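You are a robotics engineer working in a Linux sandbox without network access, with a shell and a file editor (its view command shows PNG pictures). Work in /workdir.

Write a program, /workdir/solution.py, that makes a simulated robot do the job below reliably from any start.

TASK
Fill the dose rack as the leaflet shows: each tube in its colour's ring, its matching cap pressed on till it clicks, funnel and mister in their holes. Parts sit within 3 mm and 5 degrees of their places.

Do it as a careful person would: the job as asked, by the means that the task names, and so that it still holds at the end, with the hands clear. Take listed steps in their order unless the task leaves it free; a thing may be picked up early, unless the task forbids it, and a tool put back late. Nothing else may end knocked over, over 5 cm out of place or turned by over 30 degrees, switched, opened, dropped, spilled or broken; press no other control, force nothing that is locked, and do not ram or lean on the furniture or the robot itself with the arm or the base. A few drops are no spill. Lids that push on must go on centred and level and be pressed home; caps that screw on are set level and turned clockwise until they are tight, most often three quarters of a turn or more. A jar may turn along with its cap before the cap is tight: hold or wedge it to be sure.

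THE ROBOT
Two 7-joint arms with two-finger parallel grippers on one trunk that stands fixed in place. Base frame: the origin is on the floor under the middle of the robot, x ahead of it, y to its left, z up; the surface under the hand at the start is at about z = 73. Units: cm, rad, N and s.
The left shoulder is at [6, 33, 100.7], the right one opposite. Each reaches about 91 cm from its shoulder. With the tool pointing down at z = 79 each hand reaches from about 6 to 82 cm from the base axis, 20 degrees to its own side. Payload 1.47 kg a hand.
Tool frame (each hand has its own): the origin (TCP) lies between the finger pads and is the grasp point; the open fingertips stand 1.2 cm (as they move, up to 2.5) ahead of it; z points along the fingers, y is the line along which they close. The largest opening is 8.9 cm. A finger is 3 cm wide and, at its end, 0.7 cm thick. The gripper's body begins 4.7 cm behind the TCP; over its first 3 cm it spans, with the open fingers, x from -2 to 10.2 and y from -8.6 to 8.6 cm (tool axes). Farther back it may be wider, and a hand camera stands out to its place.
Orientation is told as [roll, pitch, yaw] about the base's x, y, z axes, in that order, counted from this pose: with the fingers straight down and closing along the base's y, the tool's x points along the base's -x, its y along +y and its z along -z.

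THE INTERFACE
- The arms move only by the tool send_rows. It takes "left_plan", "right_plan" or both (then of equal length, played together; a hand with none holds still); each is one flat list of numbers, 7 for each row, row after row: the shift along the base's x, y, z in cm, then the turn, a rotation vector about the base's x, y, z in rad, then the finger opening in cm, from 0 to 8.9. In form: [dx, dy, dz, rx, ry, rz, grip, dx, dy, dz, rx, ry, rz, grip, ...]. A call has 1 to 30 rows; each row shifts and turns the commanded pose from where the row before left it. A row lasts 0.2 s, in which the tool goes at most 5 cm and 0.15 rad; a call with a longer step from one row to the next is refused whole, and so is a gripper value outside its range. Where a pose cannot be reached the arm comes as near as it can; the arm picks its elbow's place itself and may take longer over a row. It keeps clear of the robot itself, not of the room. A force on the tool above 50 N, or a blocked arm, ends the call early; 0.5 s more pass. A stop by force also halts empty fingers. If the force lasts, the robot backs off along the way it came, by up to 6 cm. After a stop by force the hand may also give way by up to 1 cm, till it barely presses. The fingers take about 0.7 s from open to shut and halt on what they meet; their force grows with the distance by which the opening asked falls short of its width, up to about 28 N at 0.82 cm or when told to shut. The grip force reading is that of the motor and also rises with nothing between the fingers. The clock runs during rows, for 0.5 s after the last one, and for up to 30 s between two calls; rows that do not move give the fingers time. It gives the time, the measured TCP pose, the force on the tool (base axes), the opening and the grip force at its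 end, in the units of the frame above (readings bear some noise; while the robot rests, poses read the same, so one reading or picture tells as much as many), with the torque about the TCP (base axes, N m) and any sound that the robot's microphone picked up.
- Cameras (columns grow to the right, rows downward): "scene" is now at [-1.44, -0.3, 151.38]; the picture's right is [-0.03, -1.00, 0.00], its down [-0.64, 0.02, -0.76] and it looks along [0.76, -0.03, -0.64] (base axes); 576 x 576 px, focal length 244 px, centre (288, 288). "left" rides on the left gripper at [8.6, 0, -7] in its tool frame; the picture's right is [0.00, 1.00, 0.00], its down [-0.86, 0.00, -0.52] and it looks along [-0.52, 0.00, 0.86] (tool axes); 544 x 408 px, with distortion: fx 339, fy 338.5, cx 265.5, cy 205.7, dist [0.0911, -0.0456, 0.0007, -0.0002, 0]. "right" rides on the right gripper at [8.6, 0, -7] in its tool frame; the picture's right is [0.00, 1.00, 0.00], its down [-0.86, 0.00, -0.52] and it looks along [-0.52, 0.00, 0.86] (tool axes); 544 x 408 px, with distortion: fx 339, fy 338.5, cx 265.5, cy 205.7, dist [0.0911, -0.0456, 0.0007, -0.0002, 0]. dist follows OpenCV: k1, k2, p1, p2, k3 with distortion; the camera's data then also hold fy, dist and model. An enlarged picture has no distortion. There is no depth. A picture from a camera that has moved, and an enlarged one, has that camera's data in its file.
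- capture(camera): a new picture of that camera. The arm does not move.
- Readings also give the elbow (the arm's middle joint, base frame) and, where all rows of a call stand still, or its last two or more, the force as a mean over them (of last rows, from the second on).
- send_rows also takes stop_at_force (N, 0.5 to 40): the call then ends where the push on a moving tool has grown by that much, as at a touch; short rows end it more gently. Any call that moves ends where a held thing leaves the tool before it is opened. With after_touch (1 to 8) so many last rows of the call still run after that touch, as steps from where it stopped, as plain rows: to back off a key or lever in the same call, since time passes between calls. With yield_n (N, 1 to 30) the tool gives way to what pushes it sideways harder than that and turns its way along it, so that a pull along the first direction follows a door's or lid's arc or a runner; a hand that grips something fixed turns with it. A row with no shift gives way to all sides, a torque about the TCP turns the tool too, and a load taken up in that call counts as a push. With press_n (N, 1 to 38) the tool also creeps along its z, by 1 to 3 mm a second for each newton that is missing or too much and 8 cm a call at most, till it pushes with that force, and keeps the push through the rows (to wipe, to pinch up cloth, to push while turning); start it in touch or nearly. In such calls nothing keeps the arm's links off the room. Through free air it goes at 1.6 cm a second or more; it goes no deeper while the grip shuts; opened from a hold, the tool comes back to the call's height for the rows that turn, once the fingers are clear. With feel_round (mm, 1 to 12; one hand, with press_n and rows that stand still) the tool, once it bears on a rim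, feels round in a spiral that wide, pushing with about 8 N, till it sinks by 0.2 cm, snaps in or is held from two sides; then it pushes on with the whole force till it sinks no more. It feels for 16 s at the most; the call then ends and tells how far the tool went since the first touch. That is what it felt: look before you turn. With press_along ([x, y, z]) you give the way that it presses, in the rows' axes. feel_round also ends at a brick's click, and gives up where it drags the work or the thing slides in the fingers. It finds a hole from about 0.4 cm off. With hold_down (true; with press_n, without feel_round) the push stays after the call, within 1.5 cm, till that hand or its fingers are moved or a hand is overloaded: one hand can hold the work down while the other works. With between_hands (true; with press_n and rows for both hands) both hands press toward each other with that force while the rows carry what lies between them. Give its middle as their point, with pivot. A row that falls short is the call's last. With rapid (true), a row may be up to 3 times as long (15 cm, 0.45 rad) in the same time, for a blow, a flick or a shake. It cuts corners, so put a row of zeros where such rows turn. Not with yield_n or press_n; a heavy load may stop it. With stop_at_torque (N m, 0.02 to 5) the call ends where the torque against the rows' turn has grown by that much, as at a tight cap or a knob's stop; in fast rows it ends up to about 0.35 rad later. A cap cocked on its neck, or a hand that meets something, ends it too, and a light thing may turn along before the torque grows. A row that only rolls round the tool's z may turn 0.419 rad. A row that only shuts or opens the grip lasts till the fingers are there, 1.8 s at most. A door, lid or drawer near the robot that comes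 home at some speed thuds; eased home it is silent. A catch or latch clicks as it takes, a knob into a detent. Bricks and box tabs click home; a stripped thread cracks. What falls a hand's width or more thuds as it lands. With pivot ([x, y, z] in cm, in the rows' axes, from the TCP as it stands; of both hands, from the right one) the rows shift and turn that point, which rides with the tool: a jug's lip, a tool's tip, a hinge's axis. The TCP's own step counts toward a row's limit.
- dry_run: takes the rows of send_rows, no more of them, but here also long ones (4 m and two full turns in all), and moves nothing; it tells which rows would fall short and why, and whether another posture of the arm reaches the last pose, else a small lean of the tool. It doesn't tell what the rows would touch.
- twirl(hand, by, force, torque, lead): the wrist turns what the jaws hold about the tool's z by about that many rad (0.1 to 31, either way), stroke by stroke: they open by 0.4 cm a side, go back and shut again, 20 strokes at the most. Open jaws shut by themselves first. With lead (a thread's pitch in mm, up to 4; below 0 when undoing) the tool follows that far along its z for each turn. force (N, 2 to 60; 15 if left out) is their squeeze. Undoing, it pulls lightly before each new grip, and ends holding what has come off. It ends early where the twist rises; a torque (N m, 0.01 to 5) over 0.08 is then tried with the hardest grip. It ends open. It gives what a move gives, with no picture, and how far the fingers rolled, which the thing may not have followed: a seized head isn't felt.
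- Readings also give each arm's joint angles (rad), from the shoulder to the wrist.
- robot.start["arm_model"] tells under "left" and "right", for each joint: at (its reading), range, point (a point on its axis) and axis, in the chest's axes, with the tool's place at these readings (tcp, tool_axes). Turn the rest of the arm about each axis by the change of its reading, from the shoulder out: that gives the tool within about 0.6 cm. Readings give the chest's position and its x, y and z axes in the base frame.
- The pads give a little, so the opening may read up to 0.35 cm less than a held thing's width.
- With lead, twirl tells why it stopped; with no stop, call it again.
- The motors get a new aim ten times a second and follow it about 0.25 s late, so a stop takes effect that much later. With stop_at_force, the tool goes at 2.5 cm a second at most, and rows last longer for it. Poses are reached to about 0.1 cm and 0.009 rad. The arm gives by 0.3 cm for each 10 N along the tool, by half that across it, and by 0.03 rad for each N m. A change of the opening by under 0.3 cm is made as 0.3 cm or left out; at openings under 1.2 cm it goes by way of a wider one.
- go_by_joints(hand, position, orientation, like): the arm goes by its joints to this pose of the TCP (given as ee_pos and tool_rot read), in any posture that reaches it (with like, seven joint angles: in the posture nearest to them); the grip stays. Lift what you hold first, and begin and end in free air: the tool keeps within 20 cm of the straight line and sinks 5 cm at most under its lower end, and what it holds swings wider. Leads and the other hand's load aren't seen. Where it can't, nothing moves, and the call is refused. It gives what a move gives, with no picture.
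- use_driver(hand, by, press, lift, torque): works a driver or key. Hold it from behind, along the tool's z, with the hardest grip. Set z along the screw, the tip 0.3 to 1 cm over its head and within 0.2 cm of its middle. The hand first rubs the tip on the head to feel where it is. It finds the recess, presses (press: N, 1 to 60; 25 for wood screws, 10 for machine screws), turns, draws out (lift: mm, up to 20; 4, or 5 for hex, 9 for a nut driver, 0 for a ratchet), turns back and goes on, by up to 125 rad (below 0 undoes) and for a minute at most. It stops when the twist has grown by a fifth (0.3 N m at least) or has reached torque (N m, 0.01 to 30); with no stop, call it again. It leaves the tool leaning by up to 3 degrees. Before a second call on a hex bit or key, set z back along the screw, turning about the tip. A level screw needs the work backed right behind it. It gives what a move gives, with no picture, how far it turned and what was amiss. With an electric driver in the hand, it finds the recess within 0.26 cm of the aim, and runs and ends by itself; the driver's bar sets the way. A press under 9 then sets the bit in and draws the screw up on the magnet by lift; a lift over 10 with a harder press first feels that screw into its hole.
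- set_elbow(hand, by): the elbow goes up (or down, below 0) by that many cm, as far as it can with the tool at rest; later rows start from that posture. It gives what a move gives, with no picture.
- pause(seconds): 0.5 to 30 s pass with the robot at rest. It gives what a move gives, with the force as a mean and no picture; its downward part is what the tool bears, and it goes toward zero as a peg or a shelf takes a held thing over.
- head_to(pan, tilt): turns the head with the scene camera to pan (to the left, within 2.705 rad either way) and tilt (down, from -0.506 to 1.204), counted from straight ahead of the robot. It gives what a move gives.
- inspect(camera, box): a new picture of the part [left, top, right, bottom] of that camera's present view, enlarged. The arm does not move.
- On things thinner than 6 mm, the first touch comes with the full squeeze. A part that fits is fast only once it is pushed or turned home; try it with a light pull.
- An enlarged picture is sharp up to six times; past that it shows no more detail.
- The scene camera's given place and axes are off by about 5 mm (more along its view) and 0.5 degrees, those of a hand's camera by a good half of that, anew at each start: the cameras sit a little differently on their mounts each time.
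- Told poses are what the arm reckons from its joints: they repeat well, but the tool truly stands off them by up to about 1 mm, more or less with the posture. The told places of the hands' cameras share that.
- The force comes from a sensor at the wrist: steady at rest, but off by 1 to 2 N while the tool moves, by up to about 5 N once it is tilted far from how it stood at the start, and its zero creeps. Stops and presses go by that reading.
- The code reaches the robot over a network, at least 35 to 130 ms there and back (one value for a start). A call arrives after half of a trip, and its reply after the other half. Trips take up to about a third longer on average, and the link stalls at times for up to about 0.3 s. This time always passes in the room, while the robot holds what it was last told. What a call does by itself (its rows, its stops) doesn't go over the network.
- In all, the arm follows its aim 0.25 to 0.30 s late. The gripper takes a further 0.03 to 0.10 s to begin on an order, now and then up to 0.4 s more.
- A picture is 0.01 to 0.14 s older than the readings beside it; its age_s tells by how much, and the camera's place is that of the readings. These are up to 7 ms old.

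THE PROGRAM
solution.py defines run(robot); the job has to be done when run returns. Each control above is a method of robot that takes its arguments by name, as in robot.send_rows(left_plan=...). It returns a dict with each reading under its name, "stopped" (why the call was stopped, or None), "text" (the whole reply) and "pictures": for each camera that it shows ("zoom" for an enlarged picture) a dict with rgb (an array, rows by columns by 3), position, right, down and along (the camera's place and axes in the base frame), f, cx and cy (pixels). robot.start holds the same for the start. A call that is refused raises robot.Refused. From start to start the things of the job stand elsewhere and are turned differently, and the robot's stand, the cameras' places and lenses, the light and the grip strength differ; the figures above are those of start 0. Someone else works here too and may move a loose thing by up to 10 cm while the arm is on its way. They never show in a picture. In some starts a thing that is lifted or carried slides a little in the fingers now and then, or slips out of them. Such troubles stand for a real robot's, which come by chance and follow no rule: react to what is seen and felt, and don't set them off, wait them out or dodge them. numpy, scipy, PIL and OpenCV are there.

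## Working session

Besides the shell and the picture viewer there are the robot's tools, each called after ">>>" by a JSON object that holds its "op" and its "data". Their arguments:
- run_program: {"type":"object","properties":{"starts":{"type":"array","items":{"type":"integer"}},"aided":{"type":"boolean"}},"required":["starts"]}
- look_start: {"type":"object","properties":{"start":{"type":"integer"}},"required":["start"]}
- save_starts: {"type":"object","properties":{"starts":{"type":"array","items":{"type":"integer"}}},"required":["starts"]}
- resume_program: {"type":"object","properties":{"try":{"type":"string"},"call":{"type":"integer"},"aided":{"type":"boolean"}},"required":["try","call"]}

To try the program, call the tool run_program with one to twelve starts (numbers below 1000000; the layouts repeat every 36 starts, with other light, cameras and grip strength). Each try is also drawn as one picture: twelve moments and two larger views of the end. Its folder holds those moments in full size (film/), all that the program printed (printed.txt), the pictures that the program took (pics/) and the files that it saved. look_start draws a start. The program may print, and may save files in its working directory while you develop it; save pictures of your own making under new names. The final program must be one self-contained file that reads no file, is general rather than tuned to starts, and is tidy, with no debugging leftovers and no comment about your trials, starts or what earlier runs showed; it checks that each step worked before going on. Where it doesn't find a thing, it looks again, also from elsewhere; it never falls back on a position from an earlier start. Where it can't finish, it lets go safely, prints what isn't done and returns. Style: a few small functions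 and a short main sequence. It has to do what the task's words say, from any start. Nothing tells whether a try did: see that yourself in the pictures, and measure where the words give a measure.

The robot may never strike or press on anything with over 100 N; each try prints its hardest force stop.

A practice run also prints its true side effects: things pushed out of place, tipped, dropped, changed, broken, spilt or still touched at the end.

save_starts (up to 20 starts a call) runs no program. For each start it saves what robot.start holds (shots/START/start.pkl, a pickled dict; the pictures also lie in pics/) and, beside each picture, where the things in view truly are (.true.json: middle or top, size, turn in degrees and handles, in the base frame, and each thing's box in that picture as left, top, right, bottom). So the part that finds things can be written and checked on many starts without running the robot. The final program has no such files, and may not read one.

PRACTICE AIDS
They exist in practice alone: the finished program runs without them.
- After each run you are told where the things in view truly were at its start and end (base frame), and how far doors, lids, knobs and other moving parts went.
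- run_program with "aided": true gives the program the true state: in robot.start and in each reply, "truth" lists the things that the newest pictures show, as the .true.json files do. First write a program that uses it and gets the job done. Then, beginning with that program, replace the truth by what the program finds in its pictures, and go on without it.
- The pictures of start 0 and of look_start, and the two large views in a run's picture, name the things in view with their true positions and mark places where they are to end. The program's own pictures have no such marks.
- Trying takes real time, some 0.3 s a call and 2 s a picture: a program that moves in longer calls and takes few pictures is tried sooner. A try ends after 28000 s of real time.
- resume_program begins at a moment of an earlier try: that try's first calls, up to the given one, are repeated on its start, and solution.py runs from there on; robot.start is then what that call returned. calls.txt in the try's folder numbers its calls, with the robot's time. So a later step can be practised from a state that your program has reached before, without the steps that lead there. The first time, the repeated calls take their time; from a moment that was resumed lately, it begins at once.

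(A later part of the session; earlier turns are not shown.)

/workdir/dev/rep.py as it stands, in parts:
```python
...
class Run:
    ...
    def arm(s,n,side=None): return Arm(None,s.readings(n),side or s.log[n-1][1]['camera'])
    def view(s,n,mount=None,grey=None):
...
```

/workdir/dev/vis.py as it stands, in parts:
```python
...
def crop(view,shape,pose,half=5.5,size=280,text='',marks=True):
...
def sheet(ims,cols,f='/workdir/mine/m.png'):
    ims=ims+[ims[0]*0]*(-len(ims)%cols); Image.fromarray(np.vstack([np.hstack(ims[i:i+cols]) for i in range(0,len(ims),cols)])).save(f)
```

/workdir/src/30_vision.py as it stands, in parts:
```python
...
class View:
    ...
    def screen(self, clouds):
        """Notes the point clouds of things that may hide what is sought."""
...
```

```bash
cd /workdir; cat > dev/sum.py <<'EOF'
import sys,re,glob
# one line per trip
for d in sys.argv[1:]:
  for f in sorted(glob.glob(f'/workdir/runs/{d}*/log.txt')):
    print('==',f.split('/')[-2]); line=''
    for l in open(f):
        m=re.match(r'\[(\d+) t(\d+) r(\d+)\] +(.*)',l)
        if not m: continue
        n,t,r,x=m.groups()
        if x.startswith('TRIP'):
            print(line); x=re.sub(r' grip\[.*?\]','',x[5:]); x=re.sub(r' +',' ',x).replace(' stop None','').replace('from ',''); x=re.sub(r'(\.\d)\d',r'\1',x); x=re.sub(r' tilt0\.\d az-?\d+','',x); line=f'{n} t{t} {x}:'
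        elif x.startswith('calibrated'): line+=' cal'+x[10:x.index('{')]
        elif x.startswith('confirm'): line+=' c'+x.split()[-1]+('' if 'True' in x else '!')
        elif x.startswith('fetch False'): line+=' FETCH-FAIL'
        elif x.startswith('grip'):
            s=[float(v) for v in re.findall(r'(\d\.\d\d) \|',x)]; line+=f' g{s[0]:.2f}'[0:2]+f'{s[0]:.2f}'[1:]+(f'/SLID{s[1]:.2f}' if s[1]>1.1*s[0] else '')
        elif x.startswith('seat None'): line+=' NOSEAT'
        elif x.startswith('INSERT'): line+=(' IN' if 'True' in x else ' INSERT-FAIL')+x.split()[3]
        elif x.startswith('GONE'): line+=' '+x
        elif x.startswith('set down'): line+=' setdown'
        elif x.startswith('REFUSED'): line+=' '+x[:100]
        elif x.startswith('dry') and 'every row' not in x: line+=' dry!'
        elif x.startswith('send'):
            if 'feel_round' in x: line+=' feel'
            elif 'press_n' in x: line+=' p'+re.search(r"press_n': (\d+)",x).group(1)
            for h in re.findall(r"heard: ([^']*)",x): line+=f' <{h}>'
            for h in re.findall(r"stopped in row \d+ \(\w+ hand\): ([^'\"]{0,60})",x):
                if 'it sank' not in h: line+=f' STOP@{n}({h})'
    print(line); print('end',n,t,r)
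EOF
python dev/sum.py 010 | cut -c1-330
```

```text
== 010_start10
 cal [ 51.39 -13.77  77.63] tilt0.1 az-142 misfit 0.3 
38 t65 white tube left c0.0 beta-0 [65.2 28.4 74.1]: c0.46 g.89 g.73 IN0.01
56 t108 orange tube right c0.0 beta-0 [ 64.0 -35.5 74.0]: c0.87 STOP@62(the held thing left the tool; the commanded pose is now the )
76 t142 orange tube left c7.0 beta-50 [ 71.3 -15.0 75.8] tilt90.0 az157: c0.7 FETCH-FAIL
83 t155 orange tube right c7.7 beta-90 [ 71.3 -14.9 75.8] tilt90.0 az158 stop [28.3 -0.9 74.7] tilt90.0 az-30: c0.82 g.67/SLID0.80 setdown GONE scene ['orange tube']
107 t200 orange tube right c4.5 beta-40 [27.1 -0.5 74.7] tilt89.9 az-30: c0.76 g.81 g.66/SLID0.76 IN0.15
127 t238 purple tube right c0.3 beta-10 [ 74.8 -30.9 73.9]: c0.4 g.49 g.44 IN-0.0
146 t270 green tube left c0.2 beta10 [74.2 27.8 74.0]: c0.54 g.74 g.75 feel INSERT-FAIL8.48 dry! g.70 setdown GONE scene ['green tube']
179 t338 green tube left c6.5 beta-90 [78.7 27.8 75.8] tilt89.9 az-179 stop [28.3 -5.1 74.7] tilt90.0 az30: c0.76 g.68/SLID0.82 setdown
194 t366 green tube left c3.9 beta-40 [28.3 -5.1 74.7] tilt90.0 az30: c0.76 g.69/SLID0.77 g.75 feel INSERT-FAIL3.68 dry! g.84 setdown
219 t415 green tube left c3.9 beta-40 [27.2 -4.8 74.7] tilt90.0 az27: c0.72 g.67 g.64 feel INSERT-FAIL4.03 dry! g.66 setdown
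244 t461 green tube left c3.9 beta-40 [27.2 -4.8 74.7] tilt90.0 az28: c0.73 g.57/SLID0.78 g.78 feel INSERT-FAIL3.6 dry! g.79 setdown
269 t508 green tube left c3.9 beta-40 [27.2 -4.8 74.7] tilt90.0 az28: c0.74 g.77 g.78 feel INSERT-FAIL3.75 dry! g.86 setdown
294 t556 green tube left c3.9 beta-40 [27.2 -4.8 74.7] tilt90.0 az28: c0.73 g.66 g.66/SLID0.76 feel INSERT-FAIL4.14 dry! g.84 setdown
319 t603 green tube left c3.9 beta-40 [27.3 -4.8 74.7] tilt90.0 az28: c0.74 g.73 g.70 feel INSERT-FAIL3.76 dry! g.88 setdown
344 t651 green tube left c3.9 beta-40 [27.2 -4.8 74.7] tilt90.0 az28: c0.73 g.70 g.78 feel INSERT-FAIL4.26 dry! g.86 setdown
369 t698 green tube left c3.9 beta-40 [27.3 -4.9 74.7] tilt90.0 az27: c0.76 g.80 g.73 feel INSERT-FAIL4.04 dry! g.87 setdown
394 t745 green tube left c3.9 beta-40 [27.2 -4.9 74.7] tilt90.0 az28: c0.7 g.72 g.72 feel INSERT-FAIL3.96 dry! g.82 setdown
419 t792 green tube left c3.9 beta-40 [27.2 -5.0 74.7] tilt90.0 az28: c0.73 g.71 g.76 feel INSERT-FAIL4.02 dry! g.77 setdown
444 t838 white cap right c2.6 beta-0 [ 50.1 -49.7 73.9]: c0.61 g.48/SLID0.55 g.53/SLID0.60 p16 p27 STOP@458(the force on the tool passed its limit at 177 N (the reading) p38 INSERT-FAIL-6.57
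473 t883 orange cap right c2.5 beta-0 [48.9 6.0 74.0]: c0.91 g.67 g.63 p16 <snap> IN-0.05
492 t911 purple cap left c3.0 beta-10 [47.8 25.3 74.0]: c0.66 g.74 g.75 feel INSERT-FAIL1.21 dry! g.52/SLID0.67 <pop> setdown
516 t959 purple cap left c3.2 beta-0 [47.8 25.3 74. ]: c0.71 g.80 g.89 p16 p27 p38 <snap> IN-1.14
536 t998 ['white cap']:
540 t1003 ['white cap']:
543 t1003 ['white cap']:
547 t1003 pink tube left c0.2 beta10 [72.4 10.6 74.0]: c0.61 g.63 g.51 IN0.05 GONE scene ['funnel']
573 t1054 blue tube right c0.9 beta10 [ 73.8 -41.3 73.9]: c0.46 g.75 g.74 NOSEAT INSERT-FAIL2.85 g.72 g.72 NOSEAT INSERT-FAIL2.78 g.75 g.73 IN0.02
603 t1098 yellow tube right c1.0 beta10 [70.9 -4.7 74. ]: c0.75 g.94 g.93 IN0.04 GONE scene ['funnel']
629 t1140 red tube right c0.3 beta-10 [ 68.0 -41.5 73.9]: c0.82 g.85 g.84 NOSEAT INSERT-FAIL2.88 g.82 g.86 NOSEAT INSERT-FAIL2.82 g.85 g.83 NOSEAT INSERT-FAIL2.78 g.82 g.84 NOSEAT INSERT-FAIL2.87 g.86 setdown GONE scene ['funnel']
676 t1206 red tube right c0.3 beta-10 [ 68.0 -41.4 74. ]: c0.82 g.83 g.85 NOSEAT INSERT-FAIL2.79 g.82 g.83 NOSEAT INSERT-FAIL2.91 g.82 g.87 NOSEAT INSERT-FAIL2.81 g.81 g.84 NOSEAT INSERT-FAIL2.82 g.84 setdown
715 t1261 red tube right c0.3 beta-10 [ 68. -41.4 74. ]: c0.77 g.83 g.84 NOSEAT INSERT-FAIL2.88 g.83 g.86 NOSEAT INSERT-FAIL2.79 g.79 g.87 NOSEAT INSERT-FAIL2.78 g.81 g.85 NOSEAT INSERT-FAIL2.8 g.77 setdown
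754 t1307 red tube right c0.3 beta-10 [ 67.9 -41.5 74. ]: c0.83 g.84 g.83 NOSEAT INSERT-FAIL2.8 g.81 g.87 NOSEAT INSERT-FAIL2.79 g.81 g.83 NOSEAT INSERT-FAIL2.77 g.82 g.87 NOSEAT INSERT-FAIL2.83 g.85 setdown
793 t1354 red tube right c0.3 beta-10 [ 68.0 -41.5 74. ]: GONE right ['green cap'] c0.81! FETCH-FAIL
808 t1378 red tube right c0.3 beta-10 [ 68.0 -41.5 74.0]: c0.79 g.80 g.85 NOSEAT INSERT-FAIL2.78 g.82 g.89 NOSEAT INSERT-FAIL2.85 g.80 g.84 NOSEAT INSERT-FAIL2.72 g.82 g.83 NOSEAT INSERT-FAIL2.8 g.78 setdown
847 t1426 red tube right c0.3 beta-10 [ 68. -41.5 74. ]: c0.82 g.88 g.88 NOSEAT INSERT-FAIL2.85 g.81 g.86 NOSEAT INSERT-FAIL2.87 g.83 g.86 NOSEAT INSERT-FAIL2.79 g.81 g.91 NOSEAT INSERT-FAIL2.78 g.91 setdown
886 t1473 red tube right c0.7 beta10 [ 68.0 -41.5 74. ]: c0.7 g.85 NOSEAT g.86 g.85 NOSEAT INSERT-FAIL2.94 g.85
end 909 1500 2252
== 010_start3
 cal [56.57 -2.48 77.49] tilt0.2 az-147 misfit 0.7 
38 t64 white tube left c0.2 beta-0 [69.5 26.5 73.9]: c0.13! FETCH-FAIL
53 t108 white tube left c0.2 beta-10 [69.6 26.5 73.9]: c0.83 g.65 g.68 IN0.0
71 t138 orange tube right c0.2 beta10 [ 71.5 -15.0 73.9]: c0.82 g.85 g.83 IN0.03
89 t167 purple tube right c0.2 beta10 [ 75.3 -21.7 73.9]: c0.51 g.91 g.89 IN-0.02
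107 t197 green tube left c0.0 beta-0 [66.3 39.2 73.9]: c0.48 g.67 g.68 IN0.03
125 t227 white cap right c2.8 beta-0 [ 50.3 -23.8 73.9]: c0.66 g.69 g.66 p16 p27 <snap> IN-0.07
145 t256 orange cap right c2.5 beta-0 [40.6 14.4 72.9]: c0.91 g.83 g.88 p16 <snap> IN-0.16
164 t285 purple cap left c4.3 beta-10 [42.5 28. 72.9]: c0.83 FETCH-FAIL
171 t292 purple cap right c6.2 beta-0 [42.5 28.0 72.7] tilt1.0 az-76: c0.79 FETCH-FAIL
178 t304 purple cap left c5.0 beta-30 [42.5 28.1 72.9]: c0.82 g.60/SLID0.71 g.76 NOSEAT INSERT-FAIL1.31 g.73 g.79 feel p16 p27 <snap> IN-0.19
205 t345 green cap right c5.1 beta-30 [ 41.6 -37.9 72.9]: c0.87 g.64 NOSEAT g.70/SLID0.79 NOSEAT g.79 NOSEAT g.73 NOSEAT g.86 setdown
248 t413 green cap right c4.5 beta-10 [ 41.6 -37.7 73. ]: c0.86 g.73 NOSEAT g.78 NOSEAT g.73 NOSEAT g.79 NOSEAT g.91 setdown
291 t478 green cap right c4.5 beta-10 [ 41.8 -37.7 73. ]: c0.88 g.76 NOSEAT g.79 NOSEAT g.78 NOSEAT g.79 NOSEAT g.90 setdown
334 t542 green cap right c4.4 beta-10 [ 42.1 -37.8 73. ]: c0.88 FETCH-FAIL
341 t550 green cap right c5.1 beta-30 [ 42.3 -37.8 72.9]: c0.89 g.62 NOSEAT g.82 setdown
364 t591 green cap left c3.0 beta-0 [35.0 0.0 73. ]: c0.87 g.76 g.83 p16 p27 <snap> IN-0.19
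384 t623 pink tube left c0.5 beta10 [72.6 4.3 73.9]: c0.18! FETCH-FAIL
399 t652 pink tube left c0.7 beta-20 [72.6 4.3 73.9]: c0.74 g.76 g.78 IN0.03
418 t687 blue tube right c0.9 beta10 [ 61.5 -22.7 73.9]: c0.3 g.59 NOSEAT g.59 g.52 NOSEAT INSERT-FAIL2.84 g.57 NOSEAT g.57 NOSEAT g.57 setdown
460 t740 blue tube right c0.9 beta10 [ 61.6 -22.6 74. ]: c0.21 g.53 g.40 NOSEAT INSERT-FAIL2.81 g.50 g.39 NOSEAT INSERT-FAIL2.8 g.46 NOSEAT g.49 g.38 NOSEAT INSERT-FAIL2.77 g.52 setdown
500 t790 blue tube right c0.9 beta10 [ 61.7 -22.6 74. ]: c0.26 g.48/SLID0.54 NOSEAT g.53 NOSEAT g.55 NOSEAT g.57 NOSEAT g.61 setdown
543 t846 blue tube right c0.9 beta-10 [ 61.6 -22.5 74. ]: c0.71 g.80 g.78 IN0.1
561 t875 yellow tube right c1.5 beta-30 [73.8 -0.8 74.0]: c0.82 g.83 g.85 IN-0.04 GONE scene ['funnel']
588 t926 red tube right c0.9 beta10 [ 63.1 -30.2 73.9]: c0.65 g.77 NOSEAT g.75 NOSEAT g.76 NOSEAT g.76 NOSEAT g.83 setdown
631 t994 red tube right c0.9 beta10 [ 63.0 -30.0 74. ]: c0.61 g.81 NOSEAT g.81 NOSEAT g.79 NOSEAT g.78 NOSEAT g.79 setdown
674 t1055 red tube right c0.9 beta10 [ 63.2 -30.0 74. ]: c0.65 g.77 NOSEAT g.75 NOSEAT g.74 NOSEAT g.73 NOSEAT g.80 setdown
717 t1121 red tube right c0.9 beta10 [ 63.1 -30.2 74. ]: c0.6 g.84 NOSEAT g.80 NOSEAT g.80 NOSEAT g.81 NOSEAT g.82 setdown
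760 t1181 red tube right c0.9 beta-10 [ 63.3 -30.1 74. ]: c0.78 g.82 g.79 NOSEAT INSERT-FAIL2.8 g.82 g.80 NOSEAT INSERT-FAIL2.87 g.80 g.80 NOSEAT INSERT-FAIL2.75 g.83 g.80 NOSEAT INSERT-FAIL2.84 g.80 setdown
801 t1237 red tube right c0.9 beta-10 [ 63.3 -30.1 74. ]: c0.76 g.81 g.79 NOSEAT INSERT-FAIL2.83 g.78 g.79 NOSEAT INSERT-FAIL2.79 g.80 g.79 NOSEAT INSERT-FAIL2.83 g.81 g.78 NOSEAT INSERT-FAIL2.84 g.77 setdown
842 t1293 red tube right c0.9 beta10 [ 63.3 -30.1 74. ]: c0.7 g.81 NOSEAT g.80 NOSEAT g.79 NOSEAT g.81 NOSEAT g.88 setdown
886 t1363 red tube right c0.9 beta10 [ 63.1 -30.1 74. ]: c0.61 g.83 NOSEAT g.83 NOSEAT g.83 NOSEAT g.84 NOSEAT g.84 setdown
929 t1423 red tube right c0.9 beta-10 [ 63.3 -30.0 74. ]: c0.77 g.84 g.78 NOSEAT INSERT-FAIL2.87 g.84 g.81 NOSEAT INSERT-FAIL2.84 g.82 g.81 NOSEAT INSERT-FAIL2.79 g.86 g.78 NOSEAT INSERT-FAIL2.89 g.84 setdown
969 t1474 red tube right c0.9 beta10 [ 63.3 -30.1 74. ]: c0.62 g.81 NOSEAT g.80 NOSEAT
end 985 1502 2366
== 010_start9
 cal [56.47 -7.47 77.66] tilt0.1 az-125 misfit 0.74  cal [56.46 -7.45 77.67] tilt0.0 az-59 misfit 0.58 
62 t106 white tube left c0.2 beta10 [67.3 32.0 74.0]: c0.22 g.33 g.26/SLID0.49 IN-0.24 GONE scene ['white tube']
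110 t211 orange tube right c0.0 beta-0 [ 62.5 -26.3 74.1]: c0.85 g.86 g.85 IN0.01
128 t246 purple tube right c0.2 beta10 [ 76.5 -33.6 74.0]: c0.38 STOP@134(the held thing left the tool; the commanded pose is now the )
148 t280 green tube left c0.0 beta-0 [62.7 39.0 73.0]: c0.67 g.65 g.61 IN0.04
167 t312 funnel right c0.4 beta-20 [ 76.2 -43.0 73.9] stop [35. -4.5 73. ]: c0.77 g.75 setdown
182 t354 ['purple tube']:
185 t354 ['purple tube']:
188 t354 ['purple tube']:
192 t354 orange cap right c3.8 beta-0 [44.1 10.9 73.8] tilt26.0 az177: c0.41 g.87 g.88 p16 <snap> IN-0.02
212 t442 green cap right c3.0 beta-10 [ 49.2 -31.2 74.1 ]: c0.64 g.97 g.95 p16 p27 <snap> IN-0.15
232 t474 pink tube left c0.1 beta-0 [66.6 12.8 74.0]: c0.49 g.64 g.70 IN-0.03
251 t504 blue tube right c0.9 beta10 [ 65.9 -19.6 74.1]: c0.6 g.76 g.68 IN0.05
269 t533 yellow tube right c0.2 beta-0 [ 70.7 -14.5 74.1]: c0.74 g.87 g.71 IN0.02
287 t560 red tube right c0.9 beta10 [ 70.3 -34.5 74.0]: c0.75 g.90 g.79 NOSEAT INSERT-FAIL2.84 g.89 g.86 NOSEAT INSERT-FAIL2.8 g.89 g.84 NOSEAT INSERT-FAIL2.79 g.89 g.84 NOSEAT INSERT-FAIL2.81 g.87 setdown
326 t610 red tube right c0.9 beta10 [ 70.2 -34.4 74. ]: c0.81 g.88 g.83 NOSEAT INSERT-FAIL2.85 g.88 g.83 NOSEAT INSERT-FAIL2.89 g.89 g.85 NOSEAT INSERT-FAIL2.82 g.87 g.85 NOSEAT INSERT-FAIL2.84 g.81 setdown
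365 t666 red tube right c0.9 beta10 [ 70.2 -34.5 74. ]: c0.76 g.81 g.77 NOSEAT INSERT-FAIL2.8 g.79 g.74 NOSEAT INSERT-FAIL2.96 g.80 g.75 IN0.02
395 t707 pink cap right c2.5 beta-0 [ 54.4 -44.1 74.1]: c0.69 g.83 NOSEAT g.95 g.99 p16 <snap> IN-0.08
421 t744 blue cap right c2.5 beta-0 [45.1 17.3 74. ]: c0.77 g.75 g.85 p16 <snap> IN-0.01
440 t775 yellow cap left c6.0 beta-30 [ 42.6 -29.1 73. ]: c0.96 g.80 NOSEAT g.74 setdown
464 t822 yellow cap left c2.5 beta-0 [ 33.5 -21.0 73. ]: c0.95 g.72 g.72 NOSEAT INSERT-FAIL1.28 g.80 NOSEAT g.83 NOSEAT g.65 g.67 NOSEAT INSERT-FAIL1.33 g.93 setdown
506 t883 yellow cap left c2.5 beta-0 [ 33.7 -21.1 73. ]: c0.86 g.70 g.69 NOSEAT INSERT-FAIL1.18 g.90 g.93 p16 <snap> IN-0.06
531 t924 red cap left c6.9 beta-30 [54.6 27.4 74.0]: c0.9 g.94 NOSEAT g.95 NOSEAT g.95 NOSEAT g.91 NOSEAT g.93 setdown
574 t990 red cap left c6.9 beta-30 [54.6 27.4 74. ]: c0.89 g.93 NOSEAT g.72 NOSEAT g.73 NOSEAT g.71 NOSEAT g.91 setdown
617 t1055 red cap left c6.9 beta-30 [54.5 27.4 74. ]: c0.83 g.91 NOSEAT g.91 NOSEAT g.92 NOSEAT <thud> STOP@644(the held thing left the tool; the commanded pose is now the )
658 t1120 red cap right c5.5 beta10 [50.9 11.9 74.1 ]: c0.85 g.90 NOSEAT g.92 NOSEAT g.94 NOSEAT g.93 NOSEAT g.49 setdown
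701 t1191 red cap left c6.9 beta-30 [50.9 12.1 74. ]: c0.93 g.92 NOSEAT g.91 NOSEAT g.83 NOSEAT g.85 NOSEAT g.89 setdown
745 t1258 red cap left c6.9 beta-30 [51.0 11.9 74. ]: c0.9 g.92 NOSEAT g.93 NOSEAT g.87 NOSEAT <thud> STOP@773(the held thing left the tool; the commanded pose is now the ) <thud>
786 t1326 ['red cap']:
789 t1326 ['red cap']:
793 t1326 mister left c1.8 beta10 [65.3 24.2 74.0]: c0.56 g.39 g.43/SLID0.48 NOSEAT INSERT-FAIL3.03 g.57/SLID0.68 g.64 p10 IN-0.18
818 t1376 funnel right c0.2 beta-10 [35.0 -4.4 73. ]: c0.89 <thud> STOP@824(the held thing left the tool; the commanded pose is now the )
838 t1412 funnel right c4.1 beta-50 [36.8 -3.4 74.2] tilt72.5 az19: c0.84 g.83 g.73 NOSEAT INSERT-FAIL2.84 g.79 g.72 NOSEAT INSERT-FAIL2.84 g.82 g.76 NOSEAT INSERT-FAIL2.74 g.80 g.72 NOSEAT INSERT-FAIL2.81 g.79 setdown
880 t1489 funnel right c4.1 beta-50 [36.8 -3.3 74.2] tilt72.5 az19: c0.85
end 885 1500 2176
```

```bash
cd /workdir && show(){ awk -v a=$2 -v b=$3 '{n=substr($1,2)+0} n>=a&&n<=b' runs/$1/log.txt | cut -c1-${4:-250}; }; declare -f show > dev/sh.sh; show 010_start10 444 462 330; echo; show 010_start10 146 165 330; echo; show 010_start10 492 530 250
```

```text
[444 t838 r1263] TRIP white cap right c2.6 beta-0 grip[0.   0.   2.93] from [ 50.14 -49.74  73.96] tilt0.0 az-72 stop None
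[446 t840 r1265]   confirm True [ 50.04 -49.68  74.  ] tilt0.0 az-62 0.61
[448 t844 r1268]    send r {'stop_at_force': 5}  [50.06, -49.7, 77.01] F [-0.7, -0.2, -0.5] o 5.19 []
[449 t846 r1270]   fetch True 3.87 [0.01 0.   3.01] tilt179.6 az-163
[451 t850 r1278]   grip True [-0.05  0.05  2.94] tilt179.6 az-166 0.48 | [-0.71  0.05  3.43] tilt177.0 az-1 0.55 |
[451 t850 r1278]   rack r [ 51.4  -13.77  77.6 ] tilt0.1 az169 0.9
[451 t850 r1278]   seat [52.81 -7.69 83.1 ] tilt0.3 az174 held [52.35 -7.36 86.52] tilt3.4 az-26
[453 t852 r1282]    send r {'stop_at_force': 4}  [53.24, -7.95, 87.8] F [-0.7, -0.1, -0.8] o 3.85 []
[454 t852 r1283]   grip True [-0.66  0.05  3.41] tilt177.0 az-0 0.53 | [-1.67  0.03  4.74] tilt153.1 az180 0.60 |
[454 t852 r1283]   rack r [ 51.38 -13.77  77.6 ] tilt0.2 az162 0.85
[454 t852 r1283]   seat [52.79 -7.69 83.1 ] tilt0.3 az170 held [52.06 -7.14 82.99] tilt29.7 az146
[456 t857 r1291]    send r {'stop_at_force': 4}  [55.79, -9.71, 86.2] F [-0.4, 0.0, 1.7] o 3.85 []
[457 t859 r1295]    send r {'press_n': 16}  [56.13, -9.63, 86.18] F [-0.2, -2.2, 16.3] o 3.85 []
[458 t860 r1299]    send r {'press_n': 27} STOP [57.64, -10.7, 85.16] F [-0.4, 1.2, -2.1] o 3.43 ['stops so far: 1, the hardest at 177 N', 'stopped in row 5 (right hand): the force on the tool passed its limit at 177 N (the readings are from after the stop); the commanded pose is now the m']
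[459 t863 r1302]    send r {'press_n': 38}  [57.63, -10.83, 80.32] F [-1.1, 0.1, 2.4] o 0.0 ['stops so far: 1, the hardest at 177 N']
[459 t863 r1302]   INSERT False gap -6.57 [54.96 -8.88 76.54] tilt5.3 az157
[460 t864 r1304]    send r {}  [57.6, -10.82, 80.2] F [-1.4, 0.2, 0.4] o 5.19 ['stops so far: 1, the hardest at 177 N']
[461 t868 r1308]    send r {}  [31.98, -54.04, 101.95] F [-0.8, 0.1, -0.7] o 5.19 ['stops so far: 1, the hardest at 177 N']

[146 t270 r345] TRIP green tube left c0.2 beta10 grip[0.39 0.   8.32] from [74.21 27.85 74.08] tilt0.1 az3 stop None
[148 t275 r350]   confirm True [74.17 27.78 74.05] tilt0.1 az163 0.54
[150 t278 r353]    send l {'stop_at_force': 5}  [73.75, 27.85, 82.36] F [0.1, -0.2, 0.4] o 4.88 []
[151 t280 r354]   fetch True 3.52 [-1.06  0.01  8.24] tilt169.8 az-1
[152 t285 r365]    send l {}  [47.75, -10.81, 95.46] F [-0.1, -0.5, -0.7] o 3.52 ['left hand out of reach, approached as far as the arm can: row 23 (row 23: joint 1 at its end (1 is at the shoulder); short by 1.0 cm and 0.035 rad)']
[153 t285 r366]   grip True [-1.01  0.01  8.16] tilt169.7 az-1 0.74 | [-1.01  0.02  8.16] tilt169.8 az-2 0.75 |
[153 t285 r366]   rack l [ 51.4  -13.78  77.6 ] tilt0.2 az58 0.83
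[153 t285 r366]   seat [ 41.33 -20.29  75.43] tilt0.2 az58 held [ 47.53 -10.58  87.24] tilt4.6 az-85
[154 t286 r368]    send l {}  [47.62, -11.03, 95.17] F [0.2, -0.4, -0.4] o 3.52 ['left hand out of reach, approached as far as the arm can: row 1 (row 1: joint 1 at its end (1 is at the shoulder); short by 1.3 cm and 0.0 rad)']
[155 t287 r370]    send l {'stop_at_force': 4}  [47.47, -11.4, 94.76] F [0.0, -0.5, -0.6] o 3.52 ['left hand out of reach, approached as far as the arm can: row 3 (row 3: joint 1 at its end (1 is at the shoulder); short by 0.7 cm and 0.0 rad)']
[156 t287 r371]   grip True [-1.05 -0.    8.14] tilt169.8 az-2 0.75 | [-1.05  0.01  8.14] tilt169.9 az-2 0.75 |
[156 t287 r371]   rack l [ 51.42 -13.78  77.6 ] tilt0.2 az59 0.82
[156 t287 r371]   seat [ 41.35 -20.29  75.44] tilt0.2 az59 held [ 47.3  -11.25  86.55] tilt3.8 az-84
[157 t288 r373]    send l {}  [47.28, -11.68, 94.31] F [0.2, -0.4, -0.3] o 3.52 ['left hand out of reach, approached as far as the arm can: row 1 (row 1: joint 1 at its end (1 is at the shoulder); short by 1.2 cm and 0.0 rad)']
[158 t289 r375]    send l {'stop_at_force': 4}  [47.07, -11.98, 93.83] F [0.2, -0.2, -0.4] o 3.52 ['left hand out of reach, approached as far as the arm can: row 4 (row 4: joint 1 at its end (1 is at the shoulder); short by 0.4 cm and 0.0 rad)']
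[159 t290 r377]    send l {'stop_at_force': 4}  [46.96, -12.26, 93.39] F [0.2, -0.4, -0.5] o 3.52 ['left hand out of reach, approached as far as the arm can: row 3 (row 3: joint 1 at its end (1 is at the shoulder); short by 0.4 cm and 0.0 rad)']
[160 t308 r418]    send l {'press_n': 8, 'feel_round': 4}  [47.44, -12.48, 92.09] F [-1.3, -0.5, 7.8] o 3.52 ['left hand out of reach, approached as far as the arm can: row 8 (row 8: joint 1 at its end (1 is at the shoulder); short by 0.0 cm and 0.0 rad)', 'the left tool went since the first touch: [0.49, -0.12, 0.0]']
[160 t308 r418]   INSERT False gap 8.48 [ 47.3  -12.52  83.88] tilt2.4 az-84
[161 t308 r419]    dry left hand would fall short: row 1, 2, 3, 4, 5, 6, 7, 8, 9, 10, 12, 13, 14, 15, 16, 17, 18, 19, 20 (row 1: joint 1 at its end (1 is at the shoulder); short by 0.4 cm and 0.052 rad; another posture of the arm reaches the last pose)
[162 t309 r421]    send l {}  [47.44, -12.47, 92.09] F [0.4, -0.5, 1.0] o 3.52 ['left hand out of reach, approached as far as the arm can: row 1 (row 1: joint 1 at its end (1 is at the shoulder); short by 2.6 cm and 0.0 rad)']
[163 t309 r421]   grip True [-1.02  0.02  8.18] tilt169.8 az-2 0.70 | [-1.03  0.02  8.19] tilt169.8 az-2 0.70 |
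[165 t317 r437]    send l {'stop_at_force': 3}  [73.68, 27.71, 80.2] F [0.3, -0.3, -0.3] o 3.52 []

[492 t911 r1364] TRIP purple cap left c3.0 beta-10 grip[-0.38  0.    2.9 ] from [47.85 25.39 74.06] tilt0.0 az45 stop None
[493 t916 r1367]    send l {}  [48.86, 25.23, 85.99] F [0.5, -0.1, 0.4] o 5.17 ['stops so far: 1, the hardest at 177 N']
[494 t916 r1367]   confirm True [47.74 25.31 74.  ] tilt0.0 az168 0.66
[495 t917 r1368]    send l {}  [48.11, 25.16, 79.3] F [0.6, 0.0, 0.5] o 5.17 ['stops so far: 1, the hardest at 177 N']
[496 t919 r1370]    send l {'stop_at_force': 5}  [48.13, 25.25, 76.95] F [0.5, -0.1, 0.4] o 5.17 ['stops so far: 1, the hardest at 177 N']
[497 t921 r1372]    send l {}  [48.13, 25.26, 76.96] F [0.4, -0.2, 0.4] o 3.87 ['stops so far: 1, the hardest at 177 N']
[497 t921 r1372]   fetch True 3.87 [0.13 0.   2.98] tilt170.0 az-179
[498 t925 r1378]    send l {}  [45.16, -11.3, 89.89] F [0.7, -0.2, 0.3] o 3.87 ['left hand out of reach, approached as far as the arm can: row 16 (row 16: joint 1 at its end (1 is at the shoulder); short by 1.3 cm and 0.017 rad)', 'stops so far: 1, t
[499 t925 r1378]   grip True [ 0.08 -0.01  2.95] tilt170.2 az-180 0.74 | [-0.06 -0.01  3.06] tilt171.5 az180 0.76 |
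[499 t925 r1378]   rack l [ 50.52 -11.82  77.63] tilt0.2 az174 0.94
[499 t925 r1378]   seat [ 44.61 -14.75  83.11] tilt0.2 az170 held [ 44.76 -11.47  86.97] tilt0.6 az103
[500 t926 r1379]    send l {}  [45.13, -11.28, 89.92] F [0.6, -0.3, 0.1] o 3.87 ['left hand out of reach, approached as far as the arm can: row 1 (row 1: joint 1 at its end (1 is at the shoulder); short by 3.7 cm and 0.017 rad)', 'stops so far: 1, th
[501 t927 r1380]    send l {'stop_at_force': 4}  [45.27, -11.38, 89.8] F [0.4, -0.2, 0.1] o 3.87 ['left hand out of reach, approached as far as the arm can: row 2 (row 2: joint 1 at its end (1 is at the shoulder); short by 0.4 cm and 0.0 rad)', 'stop
[502 t927 r1381]   grip True [0.06 0.   2.95] tilt170.3 az180 0.75 | [-0.1  -0.01  3.08] tilt171.7 az179 0.77 |
[502 t927 r1381]   rack l [ 50.51 -11.85  77.64] tilt0.2 az173 0.92
[502 t927 r1381]   seat [ 44.6  -14.77  83.12] tilt0.2 az164 held [ 44.86 -11.57  86.89] tilt0.6 az93
[503 t928 r1383]    send l {}  [45.38, -11.39, 89.71] F [0.5, -0.1, 0.1] o 3.87 ['left hand out of reach, approached as far as the arm can: row 1 (row 1: joint 1 at its end (1 is at the shoulder); short by 1.0 cm and 0.0 rad)', 'stops so far: 1, the 
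[504 t929 r1384]    send l {'stop_at_force': 4}  [45.35, -11.39, 89.59] F [0.3, -0.1, 0.2] o 3.87 ['left hand out of reach, approached as far as the arm can: row 2 (row 2: joint 1 at its end (1 is at the shoulder); short by 0.3 cm and 0.0 rad)', 'sto
[505 t947 r1421]    send l {'press_n': 8, 'feel_round': 4}  [45.39, -11.67, 87.24] F [-1.2, -0.4, 5.5] o 3.87 ['left hand out of reach, approached as far as the arm can: row 8 (row 8: joint 1 at its end (1 is at the shoulder); short by 0.0 cm and 0.0
[505 t947 r1421]   INSERT False gap 1.21 [ 45.02 -11.86  84.32] tilt0.6 az158
[506 t947 r1421]    dry left hand would fall short: row 1, 2, 3 (row 1: joint 1 at its end (1 is at the shoulder); short by 1.8 cm and 0.0 rad; another posture of the arm reaches the last pose)
[507 t948 r1423]    send l {}  [45.46, -11.6, 87.41] F [0.1, -0.8, 0.0] o 3.87 ['left hand out of reach, approached as far as the arm can: row 1 (row 1: joint 1 at its end (1 is at the shoulder); short by 2.2 cm and 0.0 rad)', 'stops so far: 1, the h
[508 t948 r1424]   grip True [-0.18 -0.02  3.23] tilt170.0 az180 0.52 | [ 0.15 -0.02  3.  ] tilt164.8 az179 0.67 |
[509 t951 r1430]    send l {}  [48.4, 25.2, 78.47] F [0.6, -0.3, 0.2] o 3.87 ['heard: pop', 'stops so far: 1, the hardest at 177 N']
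[510 t953 r1433]    send l {'stop_at_force': 3} STOP [48.43, 25.25, 77.0] F [0.5, -0.5, 0.7] o 3.87 ['stops so far: 1, the hardest at 177 N']
[511 t954 r1434]    send l {}  [48.43, 25.25, 77.0] F [0.6, -0.2, 0.3] o 5.17 ['stops so far: 1, the hardest at 177 N']
[511 t954 r1434]   set down [47.8  25.37 74.  ] tilt0.0 az0
[512 t959 r1438]    send l {}  [31.95, 54.07, 101.95] F [0.4, -0.2, 0.2] o 5.17 ['stops so far: 1, the hardest at 177 N']
[515 t959 r1440]   rack s [ 50.45 -11.74  77.71] tilt0.3 az1 0.92
[516 t959 r1442] TRIP purple cap left c3.2 beta-0 grip[0.   0.   2.93] from [47.8  25.37 74.  ] tilt0.0 az0 stop None
[517 t966 r1447]    send l {}  [47.79, 25.27, 85.66] F [0.5, 0.0, -0.1] o 5.17 ['stops so far: 1, the hardest at 177 N']
[518 t966 r1448]   confirm True [48.04 25.36 74.01] tilt0.0 az-104 0.71
[519 t968 r1449]    send l {}  [48.0, 25.33, 79.17] F [0.5, 0.0, 0.3] o 5.17 ['stops so far: 1, the hardest at 177 N']
[520 t970 r1451]    send l {'stop_at_force': 5}  [48.02, 25.3, 76.91] F [0.4, -0.1, 0.4] o 5.17 ['stops so far: 1, the hardest at 177 N']
[521 t972 r1453]    send l {}  [48.02, 25.29, 76.92] F [0.4, -0.3, 0.4] o 3.81 ['stops so far: 1, the hardest at 177 N']
[521 t972 r1453]   fetch True 3.81 [-0.07  0.    2.91] tilt179.9 az-77
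[522 t978 r1464]    send l {}  [44.51, -14.71, 89.9] F [0.4, -0.2, 0.1] o 3.81 ['stops so far: 1, the hardest at 177 N']
[523 t978 r1465]   grip True [-0.13  0.01  2.89] tilt179.9 az-79 0.80 | [-0.22  0.01  2.98] tilt179.5 az-3 0.84 |
[523 t978 r1465]   rack l [ 50.55 -11.78  77.64] tilt0.3 az-177 0.8
[523 t978 r1465]   seat [ 44.63 -14.67  83.1 ] tilt0.2 az169 held [ 44.41 -14.78  87.01] tilt0.4 az129
[524 t979 r1467]    send l {}  [44.77, -14.61, 88.14] F [0.5, -0.1, 0.0] o 3.81 ['stops so far: 1, the hardest at 177 N']
[525 t981 r1469]    send l {'stop_at_force': 4}  [44.73, -14.59, 87.33] F [0.4, -0.3, 0.3] o 3.81 ['stops so far: 1, the hardest at 177 N']
[526 t981 r1469]   grip True [-0.1   0.02  2.87] tilt179.9 az-105 0.89 | [-0.11  0.02  2.87] tilt180.0 az-59 0.89 |
[526 t981 r1469]   rack l [ 50.53 -11.79  77.62] tilt0.2 az-174 0.79
[526 t981 r1469]   seat [ 44.62 -14.69  83.1 ] tilt0.2 az-153 held [ 44.66 -14.63  84.46] tilt0.3 az-127
[527 t982 r1470]    send l {}  [44.62, -14.62, 87.03] F [0.3, -0.2, 0.1] o 3.81 ['stops so far: 1, the hardest at 177 N']
[528 t984 r1474]    send l {'stop_at_force': 4} STOP [44.71, -14.65, 86.02] F [0.2, 0.0, 0.8] o 3.81 ['stops so far: 1, the hardest at 177 N']
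[529 t986 r1479]    send l {'press_n': 16}  [44.62, -14.68, 85.77] F [-5.4, 3.5, 14.6] o 3.81 ['stops so far: 1, the hardest at 177 N']
[530 t988 r1484]    send l {'press_n': 27}  [44.85, -14.77, 85.67] F [-5.4, 4.2, 25.9] o 3.85 ['stops so far: 1, the hardest at 177 N']
```

View /workdir/runs/010_start10/film.png

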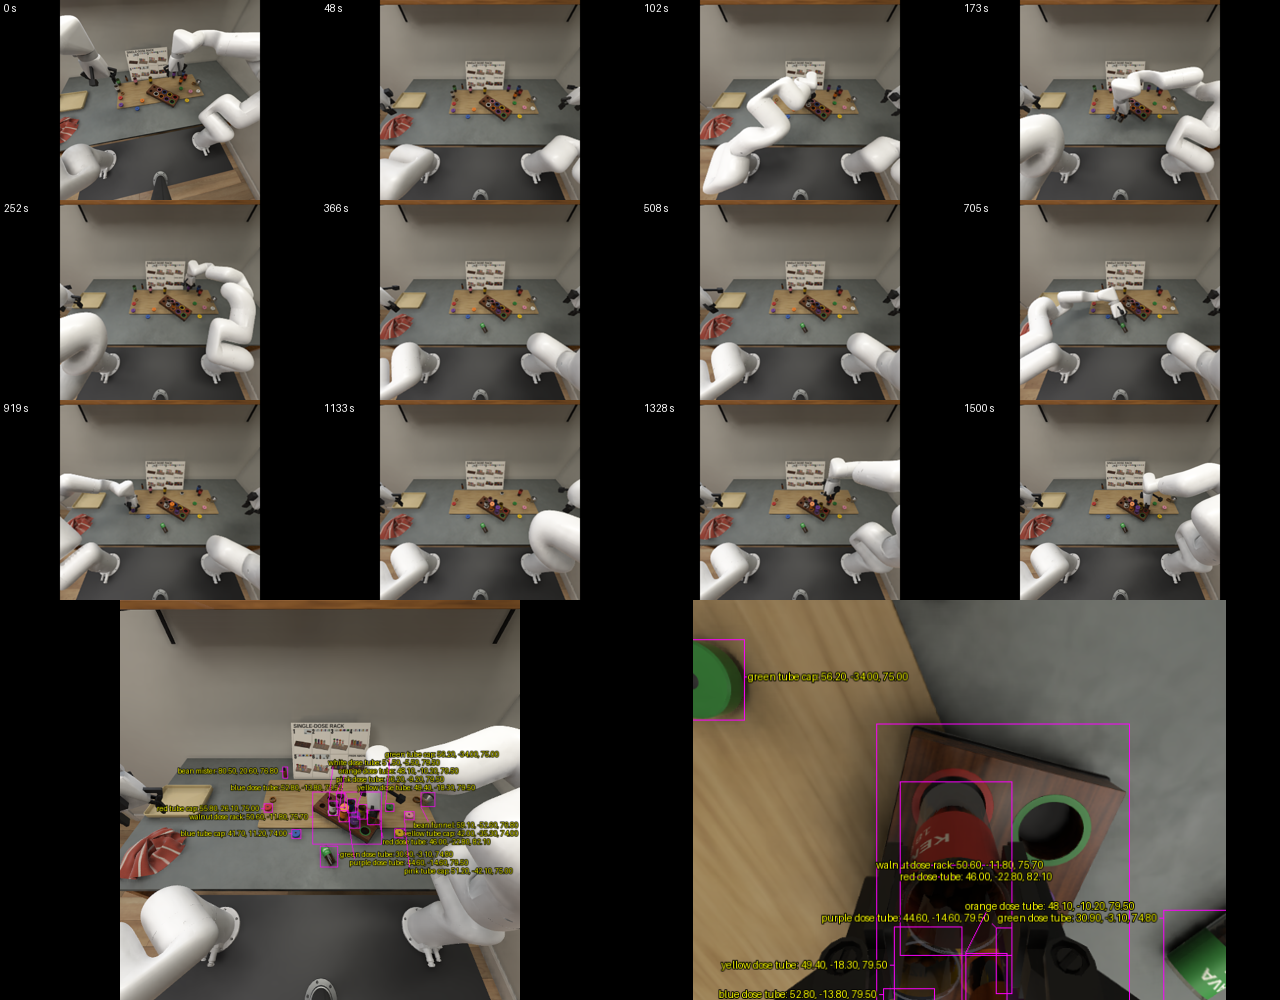

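```bash
cd /workdir && cat >> dev/rep.py <<'EOF'
def held_prior(R,n):
    v=R.view(n); name,grip,take,leave=R.snap[n]['trip']; b=R.bench(n); return v,b,b.parts[name],v.tool@np.linalg.inv(grip)
def gamma(v):
    import copy; v=copy.copy(v); v.rgb=np.clip(v.rgb,0,9)**.7*1.1; return v
def looks(R,a=0,b=1e9): return [n for n in sorted(R.snap) if a<=n<=b and R.snap[n]['camera']!='scene' and R.arm(n).opening<8.5]
EOF
cat > /tmp/a.py <<'EOF'
exec(open('/workdir/dev/rep.py').read())
ims=[]
for run,a,b in (('010_start10',444,455),('010_start9',62,74),('010_start3',38,41),('010_start3',53,66),('010_start3',125,136),('010_start10',38,50)):
    R=Run(run)
    for k,n in enumerate(looks(R,a,b)[:2]):
        v,bench,part,P=held_prior(R,n); v.screen(v.fingers)
        if k==0: P=part.pose
        ims.append(crop(v,part.shape,P,3.2 if 'cap' in part.name else 4.2,400,f'{run} {n}'))
sheet(ims,4)
EOF
python /tmp/a.py; python - <<'EOF'
import pickle
s=pickle.load(open('/workdir/shots/0/start.pkl','rb'))
for j in s['arm_model']['left']['joints'] if 'joints' in s['arm_model']['left'] else s['arm_model']['left'].items(): print(j)
print([j['range'] for j in s['arm_model']['right']['joints']])
EOF
```

```text
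('at', [1.07181, -0.51958, -0.41103, 2.11848, -0.20054, 1.50744, -2.41868])
('range', [[-3.05433, 3.05433], [-2.02458, 2.05949], [-3.05433, 3.05433], [-0.05236, 3.15905], [-3.05433, 3.05433], [-1.65806, 3.10669], [-3.05433, 3.05433]])
('point', [[6.0, 33.0, 0.0], [6.0, 33.0, 0.0], [-0.96, 45.78, 25.43], [2.88, 43.11, 27.82], [29.89, 21.33, 33.23], [29.89, 21.33, 33.23], [35.59, 16.31, 23.53]])
('axis', [[0.0, 0.0, -1.0], [0.8781, 0.4785, 0.0], [0.2376, -0.436, -0.868], [0.639, 0.7432, -0.1984], [-0.7483, 0.6603, 0.0633], [0.6617, 0.7498, 0.0004], [-0.0002, -0.0003, 1.0]])
('slides', [False, False, False, False, False, False, False])
('tcp', [35.59, 16.31, 8.55])
('tool_axes', [[-1.0, 0.0001, -0.0002], [0.0001, 1.0, 0.0003], [0.0002, 0.0003, -1.0]])Traceback (most recent call last):
  File "<stdin>", line 4, in <module>
KeyError: 'joints'
```

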